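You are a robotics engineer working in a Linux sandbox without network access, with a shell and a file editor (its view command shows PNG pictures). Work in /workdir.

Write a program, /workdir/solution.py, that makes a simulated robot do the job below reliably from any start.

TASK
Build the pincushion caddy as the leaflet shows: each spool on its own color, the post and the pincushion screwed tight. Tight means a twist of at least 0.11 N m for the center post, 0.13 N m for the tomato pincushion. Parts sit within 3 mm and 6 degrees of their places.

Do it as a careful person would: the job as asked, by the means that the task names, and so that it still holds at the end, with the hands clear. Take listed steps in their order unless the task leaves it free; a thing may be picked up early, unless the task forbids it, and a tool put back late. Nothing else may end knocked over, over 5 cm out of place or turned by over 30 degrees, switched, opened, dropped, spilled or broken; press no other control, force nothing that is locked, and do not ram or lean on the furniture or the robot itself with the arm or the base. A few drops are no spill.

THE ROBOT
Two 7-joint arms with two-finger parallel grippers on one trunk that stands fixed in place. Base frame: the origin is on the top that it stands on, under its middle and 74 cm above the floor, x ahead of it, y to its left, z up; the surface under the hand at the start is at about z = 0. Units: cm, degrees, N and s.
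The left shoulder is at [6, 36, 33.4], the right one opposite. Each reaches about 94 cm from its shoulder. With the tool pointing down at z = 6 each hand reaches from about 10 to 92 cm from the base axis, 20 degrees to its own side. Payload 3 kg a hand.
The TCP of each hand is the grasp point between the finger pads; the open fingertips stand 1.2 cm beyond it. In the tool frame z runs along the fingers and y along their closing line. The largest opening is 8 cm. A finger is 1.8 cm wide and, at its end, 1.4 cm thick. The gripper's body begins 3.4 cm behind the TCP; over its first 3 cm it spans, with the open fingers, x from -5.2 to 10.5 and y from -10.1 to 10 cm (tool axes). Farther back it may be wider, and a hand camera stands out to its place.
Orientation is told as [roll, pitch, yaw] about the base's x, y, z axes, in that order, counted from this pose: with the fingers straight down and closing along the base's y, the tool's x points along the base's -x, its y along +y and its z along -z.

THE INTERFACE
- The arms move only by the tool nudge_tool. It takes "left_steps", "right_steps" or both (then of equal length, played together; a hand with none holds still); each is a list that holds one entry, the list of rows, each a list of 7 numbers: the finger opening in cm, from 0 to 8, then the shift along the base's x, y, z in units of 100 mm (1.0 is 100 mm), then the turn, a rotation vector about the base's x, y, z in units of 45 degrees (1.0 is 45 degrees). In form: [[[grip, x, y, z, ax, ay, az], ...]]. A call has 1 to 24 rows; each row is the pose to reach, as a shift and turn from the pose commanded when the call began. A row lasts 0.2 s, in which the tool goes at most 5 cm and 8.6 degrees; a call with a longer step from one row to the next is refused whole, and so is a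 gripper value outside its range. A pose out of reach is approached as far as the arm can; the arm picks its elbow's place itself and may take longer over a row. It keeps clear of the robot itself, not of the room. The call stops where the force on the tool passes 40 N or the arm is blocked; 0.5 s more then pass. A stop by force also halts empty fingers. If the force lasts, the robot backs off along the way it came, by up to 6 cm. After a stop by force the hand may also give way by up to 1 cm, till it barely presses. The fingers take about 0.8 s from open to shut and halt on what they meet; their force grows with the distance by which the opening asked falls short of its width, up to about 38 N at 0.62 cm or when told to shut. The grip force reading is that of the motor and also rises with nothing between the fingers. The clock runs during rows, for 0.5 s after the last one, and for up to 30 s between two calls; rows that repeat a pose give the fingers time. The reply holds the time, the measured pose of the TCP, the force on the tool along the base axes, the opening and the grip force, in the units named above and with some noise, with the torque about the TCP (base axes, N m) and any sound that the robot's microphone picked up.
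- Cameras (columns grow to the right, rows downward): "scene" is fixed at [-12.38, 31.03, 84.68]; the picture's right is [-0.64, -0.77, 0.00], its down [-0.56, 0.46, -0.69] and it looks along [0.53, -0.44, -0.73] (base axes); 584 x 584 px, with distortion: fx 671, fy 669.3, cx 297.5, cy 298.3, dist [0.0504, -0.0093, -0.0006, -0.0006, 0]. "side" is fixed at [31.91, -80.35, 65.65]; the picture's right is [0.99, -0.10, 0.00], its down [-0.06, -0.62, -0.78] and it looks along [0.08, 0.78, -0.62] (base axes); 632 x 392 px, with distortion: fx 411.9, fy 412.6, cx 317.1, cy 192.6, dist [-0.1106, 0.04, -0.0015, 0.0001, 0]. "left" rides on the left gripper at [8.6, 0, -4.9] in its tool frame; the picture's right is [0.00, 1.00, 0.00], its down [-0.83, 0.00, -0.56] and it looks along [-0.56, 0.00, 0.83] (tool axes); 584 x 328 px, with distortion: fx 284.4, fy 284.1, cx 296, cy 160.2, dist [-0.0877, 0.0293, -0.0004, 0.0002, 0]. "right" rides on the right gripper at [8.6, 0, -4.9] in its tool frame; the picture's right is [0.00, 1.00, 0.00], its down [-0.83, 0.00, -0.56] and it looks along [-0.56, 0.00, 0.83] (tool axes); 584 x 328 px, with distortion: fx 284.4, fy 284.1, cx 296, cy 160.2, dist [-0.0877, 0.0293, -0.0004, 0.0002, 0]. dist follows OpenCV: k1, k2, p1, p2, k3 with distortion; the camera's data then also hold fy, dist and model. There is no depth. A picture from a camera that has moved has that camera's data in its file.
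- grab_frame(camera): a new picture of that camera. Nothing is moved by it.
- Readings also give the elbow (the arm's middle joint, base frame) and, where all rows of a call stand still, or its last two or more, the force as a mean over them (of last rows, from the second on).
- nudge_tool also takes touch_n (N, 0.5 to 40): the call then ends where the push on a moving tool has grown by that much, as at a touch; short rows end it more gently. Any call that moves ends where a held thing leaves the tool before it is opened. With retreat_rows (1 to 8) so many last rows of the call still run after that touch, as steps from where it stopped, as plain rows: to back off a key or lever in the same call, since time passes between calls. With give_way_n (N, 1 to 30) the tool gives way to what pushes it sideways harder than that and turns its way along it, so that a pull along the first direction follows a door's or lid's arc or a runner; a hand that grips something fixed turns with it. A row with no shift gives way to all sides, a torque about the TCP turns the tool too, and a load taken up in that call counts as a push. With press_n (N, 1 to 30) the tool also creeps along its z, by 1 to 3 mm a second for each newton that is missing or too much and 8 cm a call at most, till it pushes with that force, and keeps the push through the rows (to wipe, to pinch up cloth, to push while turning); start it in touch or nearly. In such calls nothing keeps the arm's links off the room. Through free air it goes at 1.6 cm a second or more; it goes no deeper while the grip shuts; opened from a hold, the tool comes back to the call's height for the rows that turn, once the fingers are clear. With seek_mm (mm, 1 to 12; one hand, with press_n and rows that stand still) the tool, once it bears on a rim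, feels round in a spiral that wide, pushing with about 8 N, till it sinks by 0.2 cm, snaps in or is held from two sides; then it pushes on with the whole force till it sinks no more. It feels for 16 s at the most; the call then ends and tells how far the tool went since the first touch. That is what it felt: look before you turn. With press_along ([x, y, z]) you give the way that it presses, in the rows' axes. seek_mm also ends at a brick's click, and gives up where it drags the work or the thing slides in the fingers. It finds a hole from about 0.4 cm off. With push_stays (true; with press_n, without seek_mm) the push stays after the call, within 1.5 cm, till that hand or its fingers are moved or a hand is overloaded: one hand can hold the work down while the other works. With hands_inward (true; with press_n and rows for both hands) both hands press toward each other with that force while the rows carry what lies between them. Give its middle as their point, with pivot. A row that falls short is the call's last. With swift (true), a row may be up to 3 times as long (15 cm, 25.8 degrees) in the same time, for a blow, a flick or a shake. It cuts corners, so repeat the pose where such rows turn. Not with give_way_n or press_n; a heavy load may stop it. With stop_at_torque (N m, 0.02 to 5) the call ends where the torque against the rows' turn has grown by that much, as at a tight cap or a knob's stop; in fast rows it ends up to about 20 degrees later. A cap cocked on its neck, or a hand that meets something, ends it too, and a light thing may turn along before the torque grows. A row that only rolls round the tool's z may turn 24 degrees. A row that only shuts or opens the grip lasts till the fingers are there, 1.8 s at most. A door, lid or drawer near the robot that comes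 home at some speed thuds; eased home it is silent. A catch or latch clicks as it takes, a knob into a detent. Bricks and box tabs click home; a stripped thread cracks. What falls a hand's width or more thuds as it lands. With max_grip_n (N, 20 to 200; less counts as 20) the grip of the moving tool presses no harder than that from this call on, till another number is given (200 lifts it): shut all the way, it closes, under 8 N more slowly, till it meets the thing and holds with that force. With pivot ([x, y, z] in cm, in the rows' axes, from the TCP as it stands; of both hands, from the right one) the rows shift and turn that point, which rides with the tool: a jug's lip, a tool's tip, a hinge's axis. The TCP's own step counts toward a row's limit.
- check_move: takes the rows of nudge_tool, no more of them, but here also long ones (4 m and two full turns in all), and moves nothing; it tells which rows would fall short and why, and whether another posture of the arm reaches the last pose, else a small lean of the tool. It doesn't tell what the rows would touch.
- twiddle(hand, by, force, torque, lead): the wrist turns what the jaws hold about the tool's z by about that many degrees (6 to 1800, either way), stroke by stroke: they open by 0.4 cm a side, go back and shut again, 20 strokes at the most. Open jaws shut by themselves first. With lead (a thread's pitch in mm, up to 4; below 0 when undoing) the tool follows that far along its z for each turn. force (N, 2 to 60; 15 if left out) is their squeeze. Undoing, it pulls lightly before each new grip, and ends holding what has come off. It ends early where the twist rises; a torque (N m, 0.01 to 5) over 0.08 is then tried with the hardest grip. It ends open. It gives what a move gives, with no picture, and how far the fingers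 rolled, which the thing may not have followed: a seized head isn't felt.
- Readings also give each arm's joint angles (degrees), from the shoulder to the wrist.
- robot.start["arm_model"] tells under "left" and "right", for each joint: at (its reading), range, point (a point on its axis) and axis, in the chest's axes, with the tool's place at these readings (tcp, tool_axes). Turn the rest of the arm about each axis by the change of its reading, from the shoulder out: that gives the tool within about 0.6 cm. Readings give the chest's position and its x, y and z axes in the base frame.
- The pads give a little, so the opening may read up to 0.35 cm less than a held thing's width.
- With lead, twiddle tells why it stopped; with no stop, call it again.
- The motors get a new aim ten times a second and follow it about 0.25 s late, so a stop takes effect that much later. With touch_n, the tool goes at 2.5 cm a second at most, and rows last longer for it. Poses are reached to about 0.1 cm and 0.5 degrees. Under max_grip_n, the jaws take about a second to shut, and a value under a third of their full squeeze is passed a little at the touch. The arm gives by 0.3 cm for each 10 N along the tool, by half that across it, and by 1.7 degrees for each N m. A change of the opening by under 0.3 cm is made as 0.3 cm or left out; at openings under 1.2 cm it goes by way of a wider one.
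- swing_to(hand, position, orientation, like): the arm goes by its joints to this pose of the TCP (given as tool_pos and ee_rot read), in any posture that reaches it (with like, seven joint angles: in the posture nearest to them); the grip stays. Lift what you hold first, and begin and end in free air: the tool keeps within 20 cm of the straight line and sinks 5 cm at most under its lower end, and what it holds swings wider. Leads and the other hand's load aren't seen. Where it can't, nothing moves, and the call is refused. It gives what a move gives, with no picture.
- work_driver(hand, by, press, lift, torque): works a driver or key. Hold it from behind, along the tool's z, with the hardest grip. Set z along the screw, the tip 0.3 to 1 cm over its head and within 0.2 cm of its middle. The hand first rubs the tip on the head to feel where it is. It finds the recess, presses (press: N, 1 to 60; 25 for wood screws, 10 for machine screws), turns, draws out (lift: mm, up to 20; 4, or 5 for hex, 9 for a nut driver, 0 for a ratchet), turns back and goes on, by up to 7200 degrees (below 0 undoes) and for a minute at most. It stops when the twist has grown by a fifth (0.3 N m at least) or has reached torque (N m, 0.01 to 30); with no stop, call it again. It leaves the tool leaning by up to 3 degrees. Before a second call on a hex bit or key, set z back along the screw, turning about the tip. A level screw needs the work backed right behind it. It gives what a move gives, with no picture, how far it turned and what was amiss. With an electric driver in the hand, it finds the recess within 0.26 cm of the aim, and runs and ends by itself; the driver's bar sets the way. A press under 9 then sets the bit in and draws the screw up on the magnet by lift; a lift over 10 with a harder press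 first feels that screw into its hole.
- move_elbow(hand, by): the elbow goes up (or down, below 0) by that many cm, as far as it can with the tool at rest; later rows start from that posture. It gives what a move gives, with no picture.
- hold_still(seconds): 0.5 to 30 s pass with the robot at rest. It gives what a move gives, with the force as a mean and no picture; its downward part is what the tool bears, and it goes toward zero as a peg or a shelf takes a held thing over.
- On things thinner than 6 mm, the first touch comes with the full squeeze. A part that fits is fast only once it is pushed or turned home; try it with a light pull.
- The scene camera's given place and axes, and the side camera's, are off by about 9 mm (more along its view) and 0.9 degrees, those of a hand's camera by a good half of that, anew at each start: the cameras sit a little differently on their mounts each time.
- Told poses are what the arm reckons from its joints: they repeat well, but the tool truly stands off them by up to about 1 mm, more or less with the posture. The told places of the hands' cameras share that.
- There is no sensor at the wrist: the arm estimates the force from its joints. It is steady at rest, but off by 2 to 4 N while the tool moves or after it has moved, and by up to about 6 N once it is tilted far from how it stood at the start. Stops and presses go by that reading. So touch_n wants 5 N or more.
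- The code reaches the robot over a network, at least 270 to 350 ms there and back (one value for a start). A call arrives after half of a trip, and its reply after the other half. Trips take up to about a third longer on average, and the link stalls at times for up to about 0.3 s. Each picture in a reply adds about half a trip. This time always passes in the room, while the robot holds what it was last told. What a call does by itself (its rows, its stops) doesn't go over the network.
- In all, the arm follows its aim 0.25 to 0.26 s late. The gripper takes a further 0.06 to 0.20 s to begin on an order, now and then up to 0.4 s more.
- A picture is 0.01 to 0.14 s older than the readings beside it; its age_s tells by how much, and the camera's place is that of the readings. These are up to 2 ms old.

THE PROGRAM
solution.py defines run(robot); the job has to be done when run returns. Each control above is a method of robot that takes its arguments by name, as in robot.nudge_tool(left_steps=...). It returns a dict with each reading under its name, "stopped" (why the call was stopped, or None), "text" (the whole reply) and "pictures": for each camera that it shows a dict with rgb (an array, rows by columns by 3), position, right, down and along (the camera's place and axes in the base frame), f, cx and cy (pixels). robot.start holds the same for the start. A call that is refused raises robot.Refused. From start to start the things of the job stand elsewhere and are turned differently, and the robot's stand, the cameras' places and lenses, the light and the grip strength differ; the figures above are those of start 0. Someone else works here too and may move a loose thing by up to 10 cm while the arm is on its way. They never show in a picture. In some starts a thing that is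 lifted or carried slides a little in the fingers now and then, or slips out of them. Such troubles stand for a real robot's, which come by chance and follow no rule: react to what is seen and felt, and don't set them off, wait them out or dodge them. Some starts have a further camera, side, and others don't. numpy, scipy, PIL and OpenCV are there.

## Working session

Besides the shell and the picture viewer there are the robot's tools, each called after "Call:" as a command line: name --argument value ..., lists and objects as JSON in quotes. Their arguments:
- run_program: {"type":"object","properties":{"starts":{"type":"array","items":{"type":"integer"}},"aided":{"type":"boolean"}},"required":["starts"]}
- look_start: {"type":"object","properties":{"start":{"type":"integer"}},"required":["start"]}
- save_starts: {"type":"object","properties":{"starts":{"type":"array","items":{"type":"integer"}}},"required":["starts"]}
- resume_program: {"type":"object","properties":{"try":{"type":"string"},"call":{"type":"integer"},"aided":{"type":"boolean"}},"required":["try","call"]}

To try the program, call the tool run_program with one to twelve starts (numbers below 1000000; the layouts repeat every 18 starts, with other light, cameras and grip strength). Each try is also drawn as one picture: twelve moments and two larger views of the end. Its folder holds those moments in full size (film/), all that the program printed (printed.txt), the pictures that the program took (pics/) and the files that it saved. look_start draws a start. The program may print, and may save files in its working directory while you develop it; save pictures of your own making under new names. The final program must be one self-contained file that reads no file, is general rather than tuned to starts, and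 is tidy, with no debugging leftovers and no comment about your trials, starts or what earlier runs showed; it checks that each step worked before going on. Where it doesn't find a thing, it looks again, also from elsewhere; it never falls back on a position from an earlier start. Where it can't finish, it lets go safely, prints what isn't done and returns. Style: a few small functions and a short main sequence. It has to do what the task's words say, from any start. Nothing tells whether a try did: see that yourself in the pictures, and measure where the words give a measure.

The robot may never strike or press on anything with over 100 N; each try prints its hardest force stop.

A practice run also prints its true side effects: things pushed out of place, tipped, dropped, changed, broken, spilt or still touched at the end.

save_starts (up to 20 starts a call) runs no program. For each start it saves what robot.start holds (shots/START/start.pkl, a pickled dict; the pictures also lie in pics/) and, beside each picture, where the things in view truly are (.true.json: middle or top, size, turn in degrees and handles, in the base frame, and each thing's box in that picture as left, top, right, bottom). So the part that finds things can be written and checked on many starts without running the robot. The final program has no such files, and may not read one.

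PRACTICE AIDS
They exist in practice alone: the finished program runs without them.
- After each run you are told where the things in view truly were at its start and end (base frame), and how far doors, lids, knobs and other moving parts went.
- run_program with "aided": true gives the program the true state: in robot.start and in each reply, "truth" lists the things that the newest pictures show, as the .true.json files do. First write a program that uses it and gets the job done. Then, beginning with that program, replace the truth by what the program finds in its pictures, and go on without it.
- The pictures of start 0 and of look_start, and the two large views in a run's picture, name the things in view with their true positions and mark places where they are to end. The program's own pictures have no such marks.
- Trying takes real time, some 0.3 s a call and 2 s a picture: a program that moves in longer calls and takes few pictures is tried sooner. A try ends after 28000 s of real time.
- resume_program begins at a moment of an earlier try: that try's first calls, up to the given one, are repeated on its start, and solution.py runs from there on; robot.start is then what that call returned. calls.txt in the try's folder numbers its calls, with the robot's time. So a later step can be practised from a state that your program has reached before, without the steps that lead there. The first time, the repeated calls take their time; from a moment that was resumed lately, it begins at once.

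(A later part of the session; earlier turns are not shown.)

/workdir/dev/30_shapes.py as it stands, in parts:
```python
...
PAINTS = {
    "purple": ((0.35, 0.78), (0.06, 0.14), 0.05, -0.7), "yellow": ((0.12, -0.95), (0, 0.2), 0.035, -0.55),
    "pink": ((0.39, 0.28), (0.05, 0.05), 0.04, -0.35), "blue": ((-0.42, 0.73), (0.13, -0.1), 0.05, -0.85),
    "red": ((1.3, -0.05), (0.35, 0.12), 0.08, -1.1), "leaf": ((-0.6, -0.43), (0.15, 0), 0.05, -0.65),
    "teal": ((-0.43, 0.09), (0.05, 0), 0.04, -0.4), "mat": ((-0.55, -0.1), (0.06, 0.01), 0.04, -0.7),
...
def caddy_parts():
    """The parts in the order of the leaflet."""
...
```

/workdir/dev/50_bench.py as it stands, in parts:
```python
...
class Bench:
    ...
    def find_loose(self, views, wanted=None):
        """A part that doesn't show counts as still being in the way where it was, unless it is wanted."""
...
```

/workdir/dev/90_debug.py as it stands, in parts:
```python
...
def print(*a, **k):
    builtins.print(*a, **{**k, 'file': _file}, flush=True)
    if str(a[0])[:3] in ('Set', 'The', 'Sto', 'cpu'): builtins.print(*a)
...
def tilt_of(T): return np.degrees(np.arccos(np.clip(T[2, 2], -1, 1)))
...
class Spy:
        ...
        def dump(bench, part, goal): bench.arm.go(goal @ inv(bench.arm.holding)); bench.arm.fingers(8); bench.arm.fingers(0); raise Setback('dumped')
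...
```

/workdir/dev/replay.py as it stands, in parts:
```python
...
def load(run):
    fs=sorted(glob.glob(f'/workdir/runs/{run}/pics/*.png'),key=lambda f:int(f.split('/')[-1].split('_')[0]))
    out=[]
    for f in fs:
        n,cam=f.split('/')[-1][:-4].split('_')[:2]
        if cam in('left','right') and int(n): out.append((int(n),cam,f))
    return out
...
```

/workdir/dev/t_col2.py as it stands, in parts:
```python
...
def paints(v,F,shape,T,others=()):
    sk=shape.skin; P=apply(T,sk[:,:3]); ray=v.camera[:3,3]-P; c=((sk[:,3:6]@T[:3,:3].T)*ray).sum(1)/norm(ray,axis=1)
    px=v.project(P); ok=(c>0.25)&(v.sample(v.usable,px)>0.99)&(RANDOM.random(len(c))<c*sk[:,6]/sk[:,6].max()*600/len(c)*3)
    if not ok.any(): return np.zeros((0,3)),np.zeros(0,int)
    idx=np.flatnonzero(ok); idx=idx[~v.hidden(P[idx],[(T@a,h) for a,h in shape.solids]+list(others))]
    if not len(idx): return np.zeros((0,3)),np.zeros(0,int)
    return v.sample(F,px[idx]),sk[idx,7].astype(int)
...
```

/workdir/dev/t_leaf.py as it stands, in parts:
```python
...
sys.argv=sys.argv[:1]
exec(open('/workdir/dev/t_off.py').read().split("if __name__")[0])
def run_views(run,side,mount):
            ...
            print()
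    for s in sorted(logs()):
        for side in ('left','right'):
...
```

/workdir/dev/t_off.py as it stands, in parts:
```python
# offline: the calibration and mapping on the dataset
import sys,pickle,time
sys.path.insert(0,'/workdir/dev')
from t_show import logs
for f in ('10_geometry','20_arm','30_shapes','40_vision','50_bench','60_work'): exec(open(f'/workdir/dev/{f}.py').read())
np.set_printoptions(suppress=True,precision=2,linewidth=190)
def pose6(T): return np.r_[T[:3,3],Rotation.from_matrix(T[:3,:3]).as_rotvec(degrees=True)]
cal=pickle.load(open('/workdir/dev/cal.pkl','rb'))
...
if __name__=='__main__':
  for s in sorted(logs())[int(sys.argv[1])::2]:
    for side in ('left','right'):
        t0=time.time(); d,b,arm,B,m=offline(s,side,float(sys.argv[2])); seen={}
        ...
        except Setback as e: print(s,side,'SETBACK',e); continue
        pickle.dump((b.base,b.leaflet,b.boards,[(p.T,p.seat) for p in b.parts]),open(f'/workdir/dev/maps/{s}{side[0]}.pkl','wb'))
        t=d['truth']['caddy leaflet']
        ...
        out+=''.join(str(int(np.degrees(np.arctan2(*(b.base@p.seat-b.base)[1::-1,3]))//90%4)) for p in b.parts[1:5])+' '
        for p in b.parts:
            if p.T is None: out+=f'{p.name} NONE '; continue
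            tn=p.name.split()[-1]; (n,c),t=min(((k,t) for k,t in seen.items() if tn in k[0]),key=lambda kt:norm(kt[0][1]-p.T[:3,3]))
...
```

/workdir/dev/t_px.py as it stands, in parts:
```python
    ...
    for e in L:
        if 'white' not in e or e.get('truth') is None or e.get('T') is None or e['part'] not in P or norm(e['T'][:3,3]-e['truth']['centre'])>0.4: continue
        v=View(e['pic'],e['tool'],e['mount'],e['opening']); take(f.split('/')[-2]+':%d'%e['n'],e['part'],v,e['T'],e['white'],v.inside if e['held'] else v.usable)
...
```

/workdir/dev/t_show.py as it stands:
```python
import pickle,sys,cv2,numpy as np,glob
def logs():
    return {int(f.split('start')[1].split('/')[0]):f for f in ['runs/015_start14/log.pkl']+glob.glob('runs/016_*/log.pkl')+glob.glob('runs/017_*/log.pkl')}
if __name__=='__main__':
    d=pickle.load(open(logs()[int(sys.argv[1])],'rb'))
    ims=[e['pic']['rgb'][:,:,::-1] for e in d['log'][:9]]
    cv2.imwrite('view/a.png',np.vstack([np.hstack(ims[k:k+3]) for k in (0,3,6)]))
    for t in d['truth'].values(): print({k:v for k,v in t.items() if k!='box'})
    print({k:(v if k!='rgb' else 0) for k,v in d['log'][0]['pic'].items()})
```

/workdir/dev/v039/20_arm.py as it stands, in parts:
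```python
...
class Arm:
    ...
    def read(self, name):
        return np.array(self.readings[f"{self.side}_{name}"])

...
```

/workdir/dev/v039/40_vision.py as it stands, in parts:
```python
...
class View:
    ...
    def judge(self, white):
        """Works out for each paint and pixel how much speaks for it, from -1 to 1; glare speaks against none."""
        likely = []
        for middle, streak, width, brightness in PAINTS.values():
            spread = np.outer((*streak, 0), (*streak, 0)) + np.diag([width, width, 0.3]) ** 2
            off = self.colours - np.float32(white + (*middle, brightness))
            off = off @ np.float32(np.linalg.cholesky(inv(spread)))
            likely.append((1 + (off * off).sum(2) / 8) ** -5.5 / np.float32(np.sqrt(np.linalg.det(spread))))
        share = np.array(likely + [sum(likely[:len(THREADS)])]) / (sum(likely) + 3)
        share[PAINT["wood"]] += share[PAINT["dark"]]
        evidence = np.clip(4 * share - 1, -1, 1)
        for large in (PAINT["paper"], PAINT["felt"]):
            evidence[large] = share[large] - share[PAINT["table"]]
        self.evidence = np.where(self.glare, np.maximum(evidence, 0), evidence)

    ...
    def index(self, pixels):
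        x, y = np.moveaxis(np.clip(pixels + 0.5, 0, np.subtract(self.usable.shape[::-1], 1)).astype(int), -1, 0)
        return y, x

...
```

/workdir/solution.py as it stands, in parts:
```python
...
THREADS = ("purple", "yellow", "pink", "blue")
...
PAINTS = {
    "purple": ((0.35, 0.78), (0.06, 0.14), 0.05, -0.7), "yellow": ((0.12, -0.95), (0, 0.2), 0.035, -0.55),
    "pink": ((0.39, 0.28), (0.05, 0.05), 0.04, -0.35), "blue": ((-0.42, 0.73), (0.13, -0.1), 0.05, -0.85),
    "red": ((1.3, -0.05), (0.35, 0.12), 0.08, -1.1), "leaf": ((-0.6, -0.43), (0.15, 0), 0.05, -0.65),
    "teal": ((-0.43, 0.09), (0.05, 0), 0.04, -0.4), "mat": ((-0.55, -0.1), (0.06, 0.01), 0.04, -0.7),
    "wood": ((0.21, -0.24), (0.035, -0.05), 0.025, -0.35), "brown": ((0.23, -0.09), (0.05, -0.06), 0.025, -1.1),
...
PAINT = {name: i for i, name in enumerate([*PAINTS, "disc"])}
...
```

```bash
cd /workdir && export OMP_NUM_THREADS=1 OPENBLAS_NUM_THREADS=1; sed -i "s/if 'white' not in e or/if not isinstance(e,dict) or 'white' not in e or 'held' not in e or/" dev/t_px.py; time python3 dev/t_px.py; cat > dev/t_model.py <<'EOF'
import sys,pickle,collections
sys.path.insert(0,'/workdir')
from solution import *
np.set_printoptions(suppress=True,precision=2,linewidth=200)
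D=pickle.load(open('/workdir/dev/px.pkl','rb'))
C=np.vstack([d['c'] for d in D]); PT=np.concatenate([d['paint'] for d in D]); W=np.concatenate([d['w'] for d in D]); G=np.concatenate([d['glare'] for d in D]); I=np.concatenate([[i]*len(d['w']) for i,d in enumerate(D)])
BG=np.vstack([d['bg'][:100] for d in D])
names=np.array([d['name'] for d in D]); X=np.array([d['tag'][0]=='X' for d in D])
def ev(c,paints,sb,wf):
    likely=[]
    for middle,streak,width,b in paints.values():
        w=wf(width,middle); spread=np.outer((*streak,0),(*streak,0))+np.diag([w,w,sb(middle)])**2
        off=(c-(*middle,b))@np.linalg.cholesky(inv(spread)); likely.append((1+(off*off).sum(1)/8)**-5.5/np.sqrt(np.linalg.det(spread)))
    share=np.array(likely+[sum(likely[:4])])/(sum(likely)+3); share[PAINT['wood']]+=share[PAINT['dark']]
    return np.clip(4*share-1,-1,1)
def trial(label,paints=PAINTS,sb=lambda m:0.3,wf=lambda w,m:w):
    print('==',label)
    for shift in ((0,0,0),(0.05,0.05,-0.45),(-0.05,0.1,-0.45),(0.04,-0.1,0.45)):
        e=ev(C+shift,paints,sb,wf)[PT,np.arange(len(C))]; e=np.where(G,np.maximum(e,0),e); s=np.bincount(I,e*W)
        print('  ',shift,*['%s %.2f/%.2f'%(n[:4],np.percentile(s[(names==n)&~X],1),np.median(s[(names==n)&~X])) for n in sorted(set(names))], s[X] if not any(shift) else '')
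    e=ev(BG,paints,sb,wf); print('   background >0 in %:',{k:round(100*(e[PAINT[k]]>0).mean(),2) for k in (*THREADS,'red','teal','brown')})
    e=ev(C,paints,sb,wf); print('   confusions %:',{(a[:2],b[:2]):round(100*(e[PAINT[b]][PT==PAINT[a]]>0).mean(),1) for a,b in (('purple','blue'),('blue','purple'),('pink','purple'),('purple','pink'),('brass','yellow'),('wood','yellow'),('wood','pink'),('brown','pink'),('brown','red'),('pink','red'),('teal','blue'))})
if __name__=='__main__':
    for k in (*THREADS,'red','teal','brown','brass','wood'):
        m=np.array([np.median(d['c'][d['paint']==PAINT[k]],0) for d in D if (d['paint']==PAINT[k]).sum()>15]); print(k,len(m),np.percentile(m,[1,10,50,90,99],axis=0).T.tolist().__repr__() and np.percentile(m,[1,10,50,90,99],axis=0).T.ravel(),PAINTS[k])
    trial('now')
    trial('sat',sb=lambda m:0.3+0.25*norm(m))
EOF
python3 dev/t_model.py
```

```text
1784 28
purple 252 [ 0.09  0.19  0.33  0.38  0.42  0.25  0.41  0.75  0.82  0.86 -1.1  -0.93 -0.77 -0.44  0.01] ((0.35, 0.78), (0.06, 0.14), 0.05, -0.7)
yellow 213 [ 0.08  0.1   0.12  0.15  0.18 -1.08 -1.02 -0.88 -0.49 -0.26 -1.06 -0.83 -0.66 -0.4  -0.22] ((0.12, -0.95), (0, 0.2), 0.035, -0.55)
pink 202 [ 0.21  0.27  0.38  0.42  0.43  0.11  0.19  0.28  0.32  0.33 -0.76 -0.63 -0.42 -0.08  0.36] ((0.39, 0.28), (0.05, 0.05), 0.04, -0.35)
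blue 211 [-0.5  -0.41 -0.32 -0.05 -0.01  0.24  0.3   0.69  0.76  0.81 -1.22 -1.14 -0.94 -0.66 -0.38] ((-0.42, 0.73), (0.13, -0.1), 0.05, -0.85)
red 355 [ 0.76  0.96  1.27  1.52  1.6  -0.04  0.03  0.07  0.1   0.12 -1.9  -1.59 -1.23 -1.03 -0.91] ((1.3, -0.05), (0.35, 0.12), 0.08, -1.1)
teal 146 [-0.46 -0.44 -0.4  -0.35 -0.3   0.06  0.08  0.09  0.11  0.12 -0.92 -0.76 -0.53 -0.4  -0.07] ((-0.43, 0.09), (0.05, 0), 0.04, -0.4)
brown 356 [ 0.1   0.14  0.19  0.23  0.28 -0.15 -0.1  -0.06 -0.01  0.04 -1.46 -1.28 -1.   -0.8  -0.64] ((0.23, -0.09), (0.05, -0.06), 0.025, -1.1)
brass 261 [ 0.14  0.18  0.2   0.27  0.32 -0.83 -0.77 -0.66 -0.39 -0.14 -1.33 -1.1  -0.79 -0.59 -0.49] ((0.19, -0.7), (0.04, -0.2), 0.04, -0.6)
wood 937 [ 0.11  0.14  0.19  0.23  0.26 -0.3  -0.25 -0.19 -0.08 -0.03 -1.17 -0.93 -0.61 -0.36 -0.15] ((0.21, -0.24), (0.035, -0.05), 0.025, -0.35)
== now
   (0, 0, 0) blue 0.36/0.74 cent 0.39/0.76 peta 0.80/0.92 pinc 0.44/0.62 pink 0.33/0.81 purp 0.29/0.76 yell 0.36/0.78 [ 0.04 -0.21  0.   -0.1  -0.1  -0.21 -0.06 -0.14 -0.13 -0.06  0.02  0.04  0.03]
   (0.05, 0.05, -0.45) blue -0.68/0.18 cent 0.26/0.70 peta 0.41/0.84 pinc -0.56/0.33 pink -0.78/0.17 purp -0.77/0.21 yell -0.70/0.03 
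   (-0.05, 0.1, -0.45) blue -0.50/0.36 cent 0.38/0.71 peta 0.13/0.87 pinc -0.72/0.06 pink -0.69/0.29 purp -0.58/0.37 yell -0.35/0.41 
   (0.04, -0.1, 0.45) blue 0.23/0.86 cent -0.15/0.32 peta 0.31/0.76 pinc 0.31/0.61 pink 0.07/0.88 purp 0.19/0.82 yell 0.44/0.83 
   background >0 in %: {'purple': np.float64(0.73), 'yellow': np.float64(0.57), 'pink': np.float64(0.83), 'blue': np.float64(0.79), 'red': np.float64(1.31), 'teal': np.float64(2.59), 'brown': np.float64(1.34)}
   confusions %: {('pu', 'bl'): np.float64(1.9), ('bl', 'pu'): np.float64(0.1), ('pi', 'pu'): np.float64(0.1), ('pu', 'pi'): np.float64(3.1), ('br', 'ye'): np.float64(5.5), ('wo', 'ye'): np.float64(0.5), ('wo', 'pi'): np.float64(3.1), ('br', 'pi'): np.float64(0.7), ('br', 're'): np.float64(0.0), ('pi', 're'): np.float64(0.0), ('te', 'bl'): np.float64(0.0)}
== sat
   (0, 0, 0) blue 0.33/0.74 cent 0.37/0.76 peta 0.80/0.92 pinc 0.43/0.61 pink 0.33/0.81 purp 0.29/0.76 yell 0.37/0.79 [ 0.15 -0.22 -0.01 -0.02  0.52  0.47  0.53  0.57  0.53  0.6   0.59  0.05  0.01]
   (0.05, 0.05, -0.45) blue -0.69/0.21 cent 0.36/0.72 peta 0.57/0.87 pinc 0.26/0.58 pink -0.78/0.19 purp -0.78/0.22 yell -0.72/0.07 
   (-0.05, 0.1, -0.45) blue -0.42/0.41 cent 0.44/0.73 peta 0.46/0.91 pinc -0.06/0.37 pink -0.63/0.35 purp -0.52/0.41 yell -0.34/0.46 
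   (0.04, -0.1, 0.45) blue 0.21/0.86 cent -0.14/0.34 peta 0.10/0.73 pinc 0.30/0.62 pink 0.37/0.87 purp 0.34/0.83 yell 0.41/0.82 
   background >0 in %: {'purple': np.float64(0.72), 'yellow': np.float64(0.56), 'pink': np.float64(0.83), 'blue': np.float64(0.78), 'red': np.float64(1.3), 'teal': np.float64(2.6), 'brown': np.float64(1.28)}
   confusions %: {('pu', 'bl'): np.float64(1.0), ('bl', 'pu'): np.float64(0.0), ('pi', 'pu'): np.float64(0.0), ('pu', 'pi'): np.float64(3.1), ('br', 'ye'): np.float64(4.8), ('wo', 'ye'): np.float64(0.5), ('wo', 'pi'): np.float64(3.1), ('br', 'pi'): np.float64(0.7), ('br', 're'): np.float64(0.0), ('pi', 're'): np.float64(0.0), ('te', 'bl'): np.float64(0.0)}
real	2m15.276s
user	2m6.523s
sys	0m10.929s
```

```bash
cd /workdir && export OMP_NUM_THREADS=1 OPENBLAS_NUM_THREADS=1; python3 - <<'EOF'
s=open('dev/t_model.py').read()
s=s.replace("share[PAINT['wood']]+=share[PAINT['dark']]","share[PAINT['wood']]+=share[PAINT['dark']]+K['brown']*share[PAINT['brown']]; share[PAINT['yellow']]+=K['brass']*share[PAINT['brass']]").replace("def ev(","K=dict(brown=0,brass=0)\ndef ev(")
s=s.replace("round(100*(e[PAINT[k]]>0).mean(),2)","float(round(100*(e[PAINT[k]]>0).mean(),2))").replace("(*THREADS,'red','teal','brown')})","(*THREADS,'red','teal','brown','wood')})").replace("(a[:2],b[:2]):round(100*(e[PAINT[b]][PT==PAINT[a]]>0).mean(),1)","a[:3]+'>'+b[:3]:float(round(100*(e[PAINT[b]][PT==PAINT[a]]>0).mean(),1))")
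s=s[:s.index("if __name__")]
open('dev/t_model.py','w').write(s)
EOF
cat > /tmp/m.py <<'EOF'
exec(open('/workdir/dev/t_model.py').read())
sat=lambda m:0.3+0.25*norm(m)
trial('now')
K.update(brown=1); trial('sat+brown',sb=sat)
K.update(brown=0.5); trial('sat+brown/2',sb=sat)
P2=dict(PAINTS,red=((1.3,0.04),(0.35,0.06),0.08,-1.25),yellow=((0.13,-0.95),(0,0.2),0.045,-0.65))
K.update(brown=1); trial('sat+brown+P2',P2,sb=sat)
K.update(brass=0.5); trial('sat+brown+P2+brass',P2,sb=sat)
EOF
python3 /tmp/m.py
```

```text
== now
   (0, 0, 0) blue 0.36/0.74 cent 0.39/0.76 peta 0.80/0.92 pinc 0.44/0.62 pink 0.33/0.81 purp 0.29/0.76 yell 0.36/0.78 [ 0.04 -0.21  0.   -0.1  -0.1  -0.21 -0.06 -0.14 -0.13 -0.06  0.02  0.04  0.03]
   (0.05, 0.05, -0.45) blue -0.68/0.18 cent 0.26/0.70 peta 0.41/0.84 pinc -0.56/0.33 pink -0.78/0.17 purp -0.77/0.21 yell -0.70/0.03 
   (-0.05, 0.1, -0.45) blue -0.50/0.36 cent 0.38/0.71 peta 0.13/0.87 pinc -0.72/0.06 pink -0.69/0.29 purp -0.58/0.37 yell -0.35/0.41 
   (0.04, -0.1, 0.45) blue 0.23/0.86 cent -0.15/0.32 peta 0.31/0.76 pinc 0.31/0.61 pink 0.07/0.88 purp 0.19/0.82 yell 0.44/0.83 
   background >0 in %: {'purple': 0.73, 'yellow': 0.57, 'pink': 0.83, 'blue': 0.79, 'red': 1.31, 'teal': 2.59, 'brown': 1.34, 'wood': 2.85}
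   confusions %: {'pur>blu': 1.9, 'blu>pur': 0.1, 'pin>pur': 0.1, 'pur>pin': 3.1, 'bra>yel': 5.5, 'woo>yel': 0.5, 'woo>pin': 3.1, 'bro>pin': 0.7, 'bro>red': 0.0, 'pin>red': 0.0, 'tea>blu': 0.0}
== sat+brown
   (0, 0, 0) blue 0.43/0.86 cent 0.37/0.76 peta 0.80/0.92 pinc 0.43/0.61 pink 0.49/0.92 purp 0.46/0.87 yell 0.48/0.81 [ 0.22 -0.18  0.04  0.04  0.56  0.52  0.58  0.62  0.56  0.63  0.59  0.05  0.01]
   (0.05, 0.05, -0.45) blue 0.46/0.92 cent 0.36/0.72 peta 0.57/0.87 pinc 0.41/0.59 pink 0.73/0.93 purp 0.70/0.89 yell -0.07/0.66 
   (-0.05, 0.1, -0.45) blue 0.11/0.85 cent 0.44/0.73 peta 0.46/0.91 pinc -0.02/0.38 pink -0.01/0.74 purp 0.24/0.81 yell 0.06/0.75 
   (0.04, -0.1, 0.45) blue 0.26/0.90 cent -0.14/0.34 peta 0.10/0.73 pinc 0.30/0.62 pink 0.41/0.93 purp 0.36/0.88 yell 0.41/0.82 
   background >0 in %: {'purple': 0.72, 'yellow': 0.56, 'pink': 0.83, 'blue': 0.78, 'red': 1.3, 'teal': 2.6, 'brown': 1.28, 'wood': 4.1}
   confusions %: {'pur>blu': 1.0, 'blu>pur': 0.0, 'pin>pur': 0.0, 'pur>pin': 3.1, 'bra>yel': 4.8, 'woo>yel': 0.5, 'woo>pin': 3.1, 'bro>pin': 0.7, 'bro>red': 0.0, 'pin>red': 0.0, 'tea>blu': 0.0}
== sat+brown/2
   (0, 0, 0) blue 0.42/0.83 cent 0.37/0.76 peta 0.80/0.92 pinc 0.43/0.61 pink 0.46/0.90 purp 0.43/0.85 yell 0.48/0.80 [ 0.21 -0.19  0.03  0.04  0.55  0.51  0.58  0.61  0.56  0.63  0.59  0.05  0.01]
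   (0.05, 0.05, -0.45) blue 0.45/0.90 cent 0.36/0.72 peta 0.57/0.87 pinc 0.41/0.59 pink 0.72/0.92 purp 0.69/0.88 yell -0.08/0.66 
   (-0.05, 0.1, -0.45) blue -0.00/0.75 cent 0.44/0.73 peta 0.46/0.91 pinc -0.03/0.38 pink -0.17/0.67 purp 0.15/0.76 yell 0.00/0.67 
   (0.04, -0.1, 0.45) blue 0.25/0.89 cent -0.14/0.34 peta 0.10/0.73 pinc 0.30/0.62 pink 0.40/0.91 purp 0.35/0.88 yell 0.41/0.82 
   background >0 in %: {'purple': 0.72, 'yellow': 0.56, 'pink': 0.83, 'blue': 0.78, 'red': 1.3, 'teal': 2.6, 'brown': 1.28, 'wood': 3.83}
   confusions %: {'pur>blu': 1.0, 'blu>pur': 0.0, 'pin>pur': 0.0, 'pur>pin': 3.1, 'bra>yel': 4.8, 'woo>yel': 0.5, 'woo>pin': 3.1, 'bro>pin': 0.7, 'bro>red': 0.0, 'pin>red': 0.0, 'tea>blu': 0.0}
== sat+brown+P2
   (0, 0, 0) blue 0.43/0.86 cent 0.37/0.76 peta 0.80/0.92 pinc 0.35/0.60 pink 0.49/0.92 purp 0.46/0.87 yell 0.47/0.81 [0.55 0.15 0.55 0.45 0.75 0.72 0.77 0.77 0.75 0.78 0.66 0.05 0.01]
   (0.05, 0.05, -0.45) blue 0.46/0.92 cent 0.33/0.70 peta 0.57/0.87 pinc 0.41/0.63 pink 0.73/0.93 purp 0.71/0.89 yell 0.29/0.77 
   (-0.05, 0.1, -0.45) blue 0.11/0.85 cent 0.44/0.72 peta 0.46/0.91 pinc 0.35/0.60 pink -0.01/0.74 purp 0.24/0.81 yell 0.06/0.76 
   (0.04, -0.1, 0.45) blue 0.26/0.90 cent -0.14/0.34 peta 0.10/0.73 pinc 0.10/0.48 pink 0.42/0.92 purp 0.36/0.88 yell 0.46/0.83 
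   background >0 in %: {'purple': 0.72, 'yellow': 0.57, 'pink': 0.83, 'blue': 0.78, 'red': 1.37, 'teal': 2.6, 'brown': 1.28, 'wood': 4.1}
   confusions %: {'pur>blu': 1.0, 'blu>pur': 0.0, 'pin>pur': 0.0, 'pur>pin': 3.0, 'bra>yel': 8.1, 'woo>yel': 0.6, 'woo>pin': 3.1, 'bro>pin': 0.7, 'bro>red': 0.0, 'pin>red': 0.1, 'tea>blu': 0.0}
== sat+brown+P2+brass
   (0, 0, 0) blue 0.43/0.86 cent 0.37/0.76 peta 0.80/0.92 pinc 0.35/0.60 pink 0.49/0.92 purp 0.46/0.87 yell 0.58/0.88 [0.88 0.89 0.95 0.89 0.75 0.72 0.77 0.77 0.75 0.78 0.66 0.05 0.01]
   (0.05, 0.05, -0.45) blue 0.46/0.92 cent 0.33/0.70 peta 0.57/0.87 pinc 0.41/0.63 pink 0.73/0.93 purp 0.71/0.89 yell 0.72/0.92 
   (-0.05, 0.1, -0.45) blue 0.11/0.85 cent 0.44/0.72 peta 0.46/0.91 pinc 0.35/0.60 pink -0.01/0.74 purp 0.24/0.81 yell 0.24/0.81 
   (0.04, -0.1, 0.45) blue 0.26/0.90 cent -0.14/0.34 peta 0.10/0.73 pinc 0.10/0.48 pink 0.42/0.92 purp 0.36/0.88 yell 0.73/0.93 
   background >0 in %: {'purple': 0.72, 'yellow': 1.04, 'pink': 0.83, 'blue': 0.78, 'red': 1.37, 'teal': 2.6, 'brown': 1.28, 'wood': 4.1}
   confusions %: {'pur>blu': 1.0, 'blu>pur': 0.0, 'pin>pur': 0.0, 'pur>pin': 3.0, 'bra>yel': 75.5, 'woo>yel': 2.8, 'woo>pin': 3.1, 'bro>pin': 0.7, 'bro>red': 0.0, 'pin>red': 0.1, 'tea>blu': 0.0}
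```

```bash
cd /workdir && export OMP_NUM_THREADS=1 OPENBLAS_NUM_THREADS=1; mkdir -p dev/v042 && cp dev/[1-6]0_*.py dev/v042/ && python3 - <<'EOF'
import sys; sys.path.insert(0,'dev'); from ed import *
sub(V,'''        """Works out for each paint and pixel how much speaks for it, from -1 to 1; glare speaks against none."""''',
'''        """Works out for each paint and pixel how much speaks for it, from -1 to 1. A strong colour is
        known in any shade, wood in shade looks brown, and glare speaks against no paint."""''')
sub(V,"np.diag([width, width, 0.3]) ** 2","np.diag([width, width, 0.3 + norm(middle) / 4]) ** 2")
sub(V,'''share[PAINT["wood"]] += share[PAINT["dark"]]''','''share[PAINT["wood"]] += share[PAINT["dark"]] + share[PAINT["brown"]]''')
sub(S,'''"yellow": ((0.12, -0.95), (0, 0.2), 0.035, -0.55)''','''"yellow": ((0.13, -0.95), (0, 0.2), 0.045, -0.65)''')
sub(S,'''"red": ((1.3, -0.05), (0.35, 0.12), 0.08, -1.1)''','''"red": ((1.3, 0), (0.35, 0.09), 0.08, -1.15)''')
s=open('dev/t_off.py').read()
s=s.replace("exec(open(f'/workdir/dev/{f}.py').read())","exec(open(f'/workdir/{os.environ.get(\"SRC\",\"dev\")}/{f}.py').read())").replace("import sys,pickle,time","import sys,pickle,time,os")
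s=s.replace("def pose6","def tilt_of(T): return np.degrees(np.arccos(np.clip(T[2,2],-1,1)))\ndef pose6")
s=s.replace("        pickle.dump((b.base","        if 0: pickle.dump((b.base")
old=s[s.index("        for p in b.parts:\n            if p.T is None"):]
s=s.replace(old,'''        for shift in (None,(0.04,0.05,-0.45),(-0.04,0.08,-0.45),(0.03,-0.08,0.4)):
          if shift:
            for v in far: v.judge(arm.white-np.array(shift))
            b.parts=caddy_parts(); b.find_loose(far)
          out+='| '
          for p in b.parts:
            if p.T is None: out+=f'{p.name[:4]}-NONE '; continue
            tn=p.name.split()[-1]; (n,c),t=min(((k,t) for k,t in seen.items() if tn in k[0]),key=lambda kt:norm(kt[0][1]-p.T[:3,3]))
            e,a=norm(c-p.T[:3,3]),min(abs(tilt_of(p.T)-t['tilt']),abs(180-tilt_of(p.T)-t['tilt']))
            if e>1 or a>20: out+=f"{p.name[:4]}-{e:.1f}/{a:.0f} "
        print(out,round(time.time()-t0),flush=True)
''').replace("for s in sorted(logs())[int(sys.argv[1])::2]:","for s in sorted(logs()):").replace("for side in ('left','right'):","for side in (('left','right')[s%2],):")
open('dev/t_off2.py','w').write(s)
EOF
awk 'length>120' dev/[1-6]0_*.py; (SRC=dev/v042 python3 dev/t_off2.py 0 1 > /tmp/o1.txt 2>&1 &); (python3 dev/t_off2.py 0 1 > /tmp/o2.txt 2>&1 &); sleep 240; cat /tmp/o1.txt /tmp/o2.txt
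```

```text
0 l 0.02 leaf [-1.3  0.  -5.2] boards 0.1 0.0 0321 | cent-2.8/42 | cent-NONE yell-NONE blue-NONE | cent-2.8/42 | cent-2.7/35  156
0 l 0.02 leaf [-1.4  0.2 -5.3] boards 0.1 0.0 0321 | cent-2.8/42 | cent-NONE | cent-2.8/42 |  155
```

```bash
cd /workdir; echo OLD; cat /tmp/o1.txt; echo NEW; cat /tmp/o2.txt; ps aux | grep t_off2 | head; cmp solution.py dev/solution_040.py && echo same
```

```text
OLD
0 l 0.02 leaf [-1.3  0.  -5.2] boards 0.1 0.0 0321 | cent-2.8/42 | cent-NONE yell-NONE blue-NONE | cent-2.8/42 | cent-2.7/35  156
NEW
0 l 0.02 leaf [-1.4  0.2 -5.3] boards 0.1 0.0 0321 | cent-2.8/42 | cent-NONE | cent-2.8/42 |  155
agent    10684  0.0  0.0   4320  2664 ?        S    00:30   0:00 grep t_off2
same
```

```bash
cd /workdir; cat build.sh; for f in dev/[1-6]0_*.py; do b=$(basename $f); diff dev/v042/$b $f; done; cat dev/t_off2.py
```

```text
#!/bin/sh
cd /workdir; cat dev/[1-6]0_*.py ${1:+dev/90_debug.py} > solution.py; python3 -m py_compile solution.py; wc -l solution.py
9c9
<     "purple": ((0.35, 0.78), (0.06, 0.14), 0.05, -0.7), "yellow": ((0.12, -0.95), (0, 0.2), 0.035, -0.55),
---
>     "purple": ((0.35, 0.78), (0.06, 0.14), 0.05, -0.7), "yellow": ((0.13, -0.95), (0, 0.2), 0.045, -0.65),
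11c11
<     "red": ((1.3, -0.05), (0.35, 0.12), 0.08, -1.1), "leaf": ((-0.6, -0.43), (0.15, 0), 0.05, -0.65),
---
>     "red": ((1.3, 0), (0.35, 0.09), 0.08, -1.15), "leaf": ((-0.6, -0.43), (0.15, 0), 0.05, -0.65),
33c33,34
<         """Works out for each paint and pixel how much speaks for it, from -1 to 1; glare speaks against none."""
---
>         """Works out for each paint and pixel how much speaks for it, from -1 to 1. A strong colour is
>         known in any shade, wood in shade looks brown, and glare speaks against no paint."""
36c37
<             spread = np.outer((*streak, 0), (*streak, 0)) + np.diag([width, width, 0.3]) ** 2
---
>             spread = np.outer((*streak, 0), (*streak, 0)) + np.diag([width, width, 0.3 + norm(middle) / 4]) ** 2
41c42
<         share[PAINT["wood"]] += share[PAINT["dark"]]
---
>         share[PAINT["wood"]] += share[PAINT["dark"]] + share[PAINT["brown"]]
# offline: the calibration and mapping on the dataset
import sys,pickle,time,os
sys.path.insert(0,'/workdir/dev')
from t_show import logs
for f in ('10_geometry','20_arm','30_shapes','40_vision','50_bench','60_work'): exec(open(f'/workdir/{os.environ.get("SRC","dev")}/{f}.py').read())
np.set_printoptions(suppress=True,precision=2,linewidth=190)
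def tilt_of(T): return np.degrees(np.arccos(np.clip(T[2,2],-1,1)))
def pose6(T): return np.r_[T[:3,3],Rotation.from_matrix(T[:3,:3]).as_rotvec(degrees=True)]
cal=pickle.load(open('/workdir/dev/cal.pkl','rb'))
class Rb: start=pickle.load(open('/workdir/shots/13/start.pkl','rb'))
def offline(s,side,exag=1):
    d=pickle.load(open('/workdir/'+logs()[s],'rb')); b=Bench(Rb); arm=b.arms[side=='right']; b.arm=arm
    B,m=cal[s,side]; e=inv(m)@d['cam'][side]; arm.mount=m@screw_step(exag*np.r_[e[:3,3],Rotation.from_matrix(e[:3,:3]).as_rotvec()])
    def vs(tag):
        out=[View(e['pic'],e['tool'],arm.mount,e['width']) for e in d['log'] if e['side']==side and e['tag']==tag]
        for v in out: v.judge(np.median(v.colours,(0,1))-(*PAINTS['table'][0],-0.2))
        return out
    firsts=[vs('first'),[]]
    b.overlook=lambda *a: firsts.pop(0); b.sweep=lambda a: vs('survey'); b.circle=lambda a: vs('cal')[1:]
    return d,b,arm,B,m
if __name__=='__main__':
  for s in sorted(logs()):
    for side in (('left','right')[s%2],):
        t0=time.time(); d,b,arm,B,m=offline(s,side,float(sys.argv[2])); seen={}
        for e in d['log']:
            for t in e['truth']: seen[(t['name'],tuple(t['centre']))]=t
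        try: far=b.calibrate(arm); b.map_out(far)
        except Setback as e: print(s,side,'SETBACK',e); continue
        if 0: pickle.dump((b.base,b.leaflet,b.boards,[(p.T,p.seat) for p in b.parts]),open(f'/workdir/dev/maps/{s}{side[0]}.pkl','wb'))
        t=d['truth']['caddy leaflet']
        out=f"{s} {side[0]} {np.abs(pose6(inv(m)@arm.mount)).max():.2f} leaf {pose6(inv(frame(t['centre'],t['yaw']+90))@b.leaflet)[[0,1,5]].round(1)} boards "
        for T in b.boards: out+=f"{min(np.abs(pose6(inv(frame(c,t['yaw']+90))@T)[[0,1,5]]).max() for (n,c),t in seen.items() if 'board' in n):.1f} "
        out+=''.join(str(int(np.degrees(np.arctan2(*(b.base@p.seat-b.base)[1::-1,3]))//90%4)) for p in b.parts[1:5])+' '
        for shift in (None,(0.04,0.05,-0.45),(-0.04,0.08,-0.45),(0.03,-0.08,0.4)):
          if shift:
            for v in far: v.judge(arm.white-np.array(shift))
            b.parts=caddy_parts(); b.find_loose(far)
          out+='| '
          for p in b.parts:
            if p.T is None: out+=f'{p.name[:4]}-NONE '; continue
            tn=p.name.split()[-1]; (n,c),t=min(((k,t) for k,t in seen.items() if tn in k[0]),key=lambda kt:norm(kt[0][1]-p.T[:3,3]))
            e,a=norm(c-p.T[:3,3]),min(abs(tilt_of(p.T)-t['tilt']),abs(180-tilt_of(p.T)-t['tilt']))
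            if e>1 or a>20: out+=f"{p.name[:4]}-{e:.1f}/{a:.0f} "
        print(out,round(time.time()-t0),flush=True)
```

```bash
cd /workdir; sleep 570; echo OLD; cat /tmp/o1.txt; echo NEW; cat /tmp/o2.txt
```

```text
OLD
0 l 0.02 leaf [-1.3  0.  -5.2] boards 0.1 0.0 0321 | cent-2.8/42 | cent-NONE yell-NONE blue-NONE | cent-2.8/42 | cent-2.7/35  156
1 r 0.01 leaf [-0.2 -0.7 -0.1] boards 0.1 0.1 0321 | cent-1.7/1 | cent-NONE purp-NONE blue-NONE | |  155
2 l 0.01 leaf [-0.3  1.5 -4.8] boards 0.1 0.1 0321 | | cent-NONE | pinc-NONE |  161
3 r 0.00 leaf [-0.6 -0.6 -0. ] boards 0.1 0.4 0321 | | cent-NONE | |  153
5 r 0.02 leaf [-1.1 -1.2  8.1] boards 0.3 0.4 0321 | | cent-NONE | |  127
NEW
0 l 0.02 leaf [-1.4  0.2 -5.3] boards 0.1 0.0 0321 | cent-2.8/42 | cent-NONE | cent-2.8/42 |  155
1 r 0.01 leaf [-0.1 -0.9  0.5] boards 0.1 0.1 0321 | | cent-NONE | |  162
2 l 0.01 leaf [-0.3  0.7 -1.8] boards 0.1 0.1 0321 | | cent-NONE | |  154
3 r 0.01 leaf [-0.5  0.2 -1.1] boards 0.1 0.4 0321 | | cent-NONE | |  142
5 r 0.03 leaf [-0.9 -0.3  3.3] boards 0.3 0.4 0321 | | cent-NONE | |  115
6 l 0.02 leaf [-0.4  0.6 -1.1] boards 0.0 0.3 0321 | | cent-NONE | | cent-NONE  132
```

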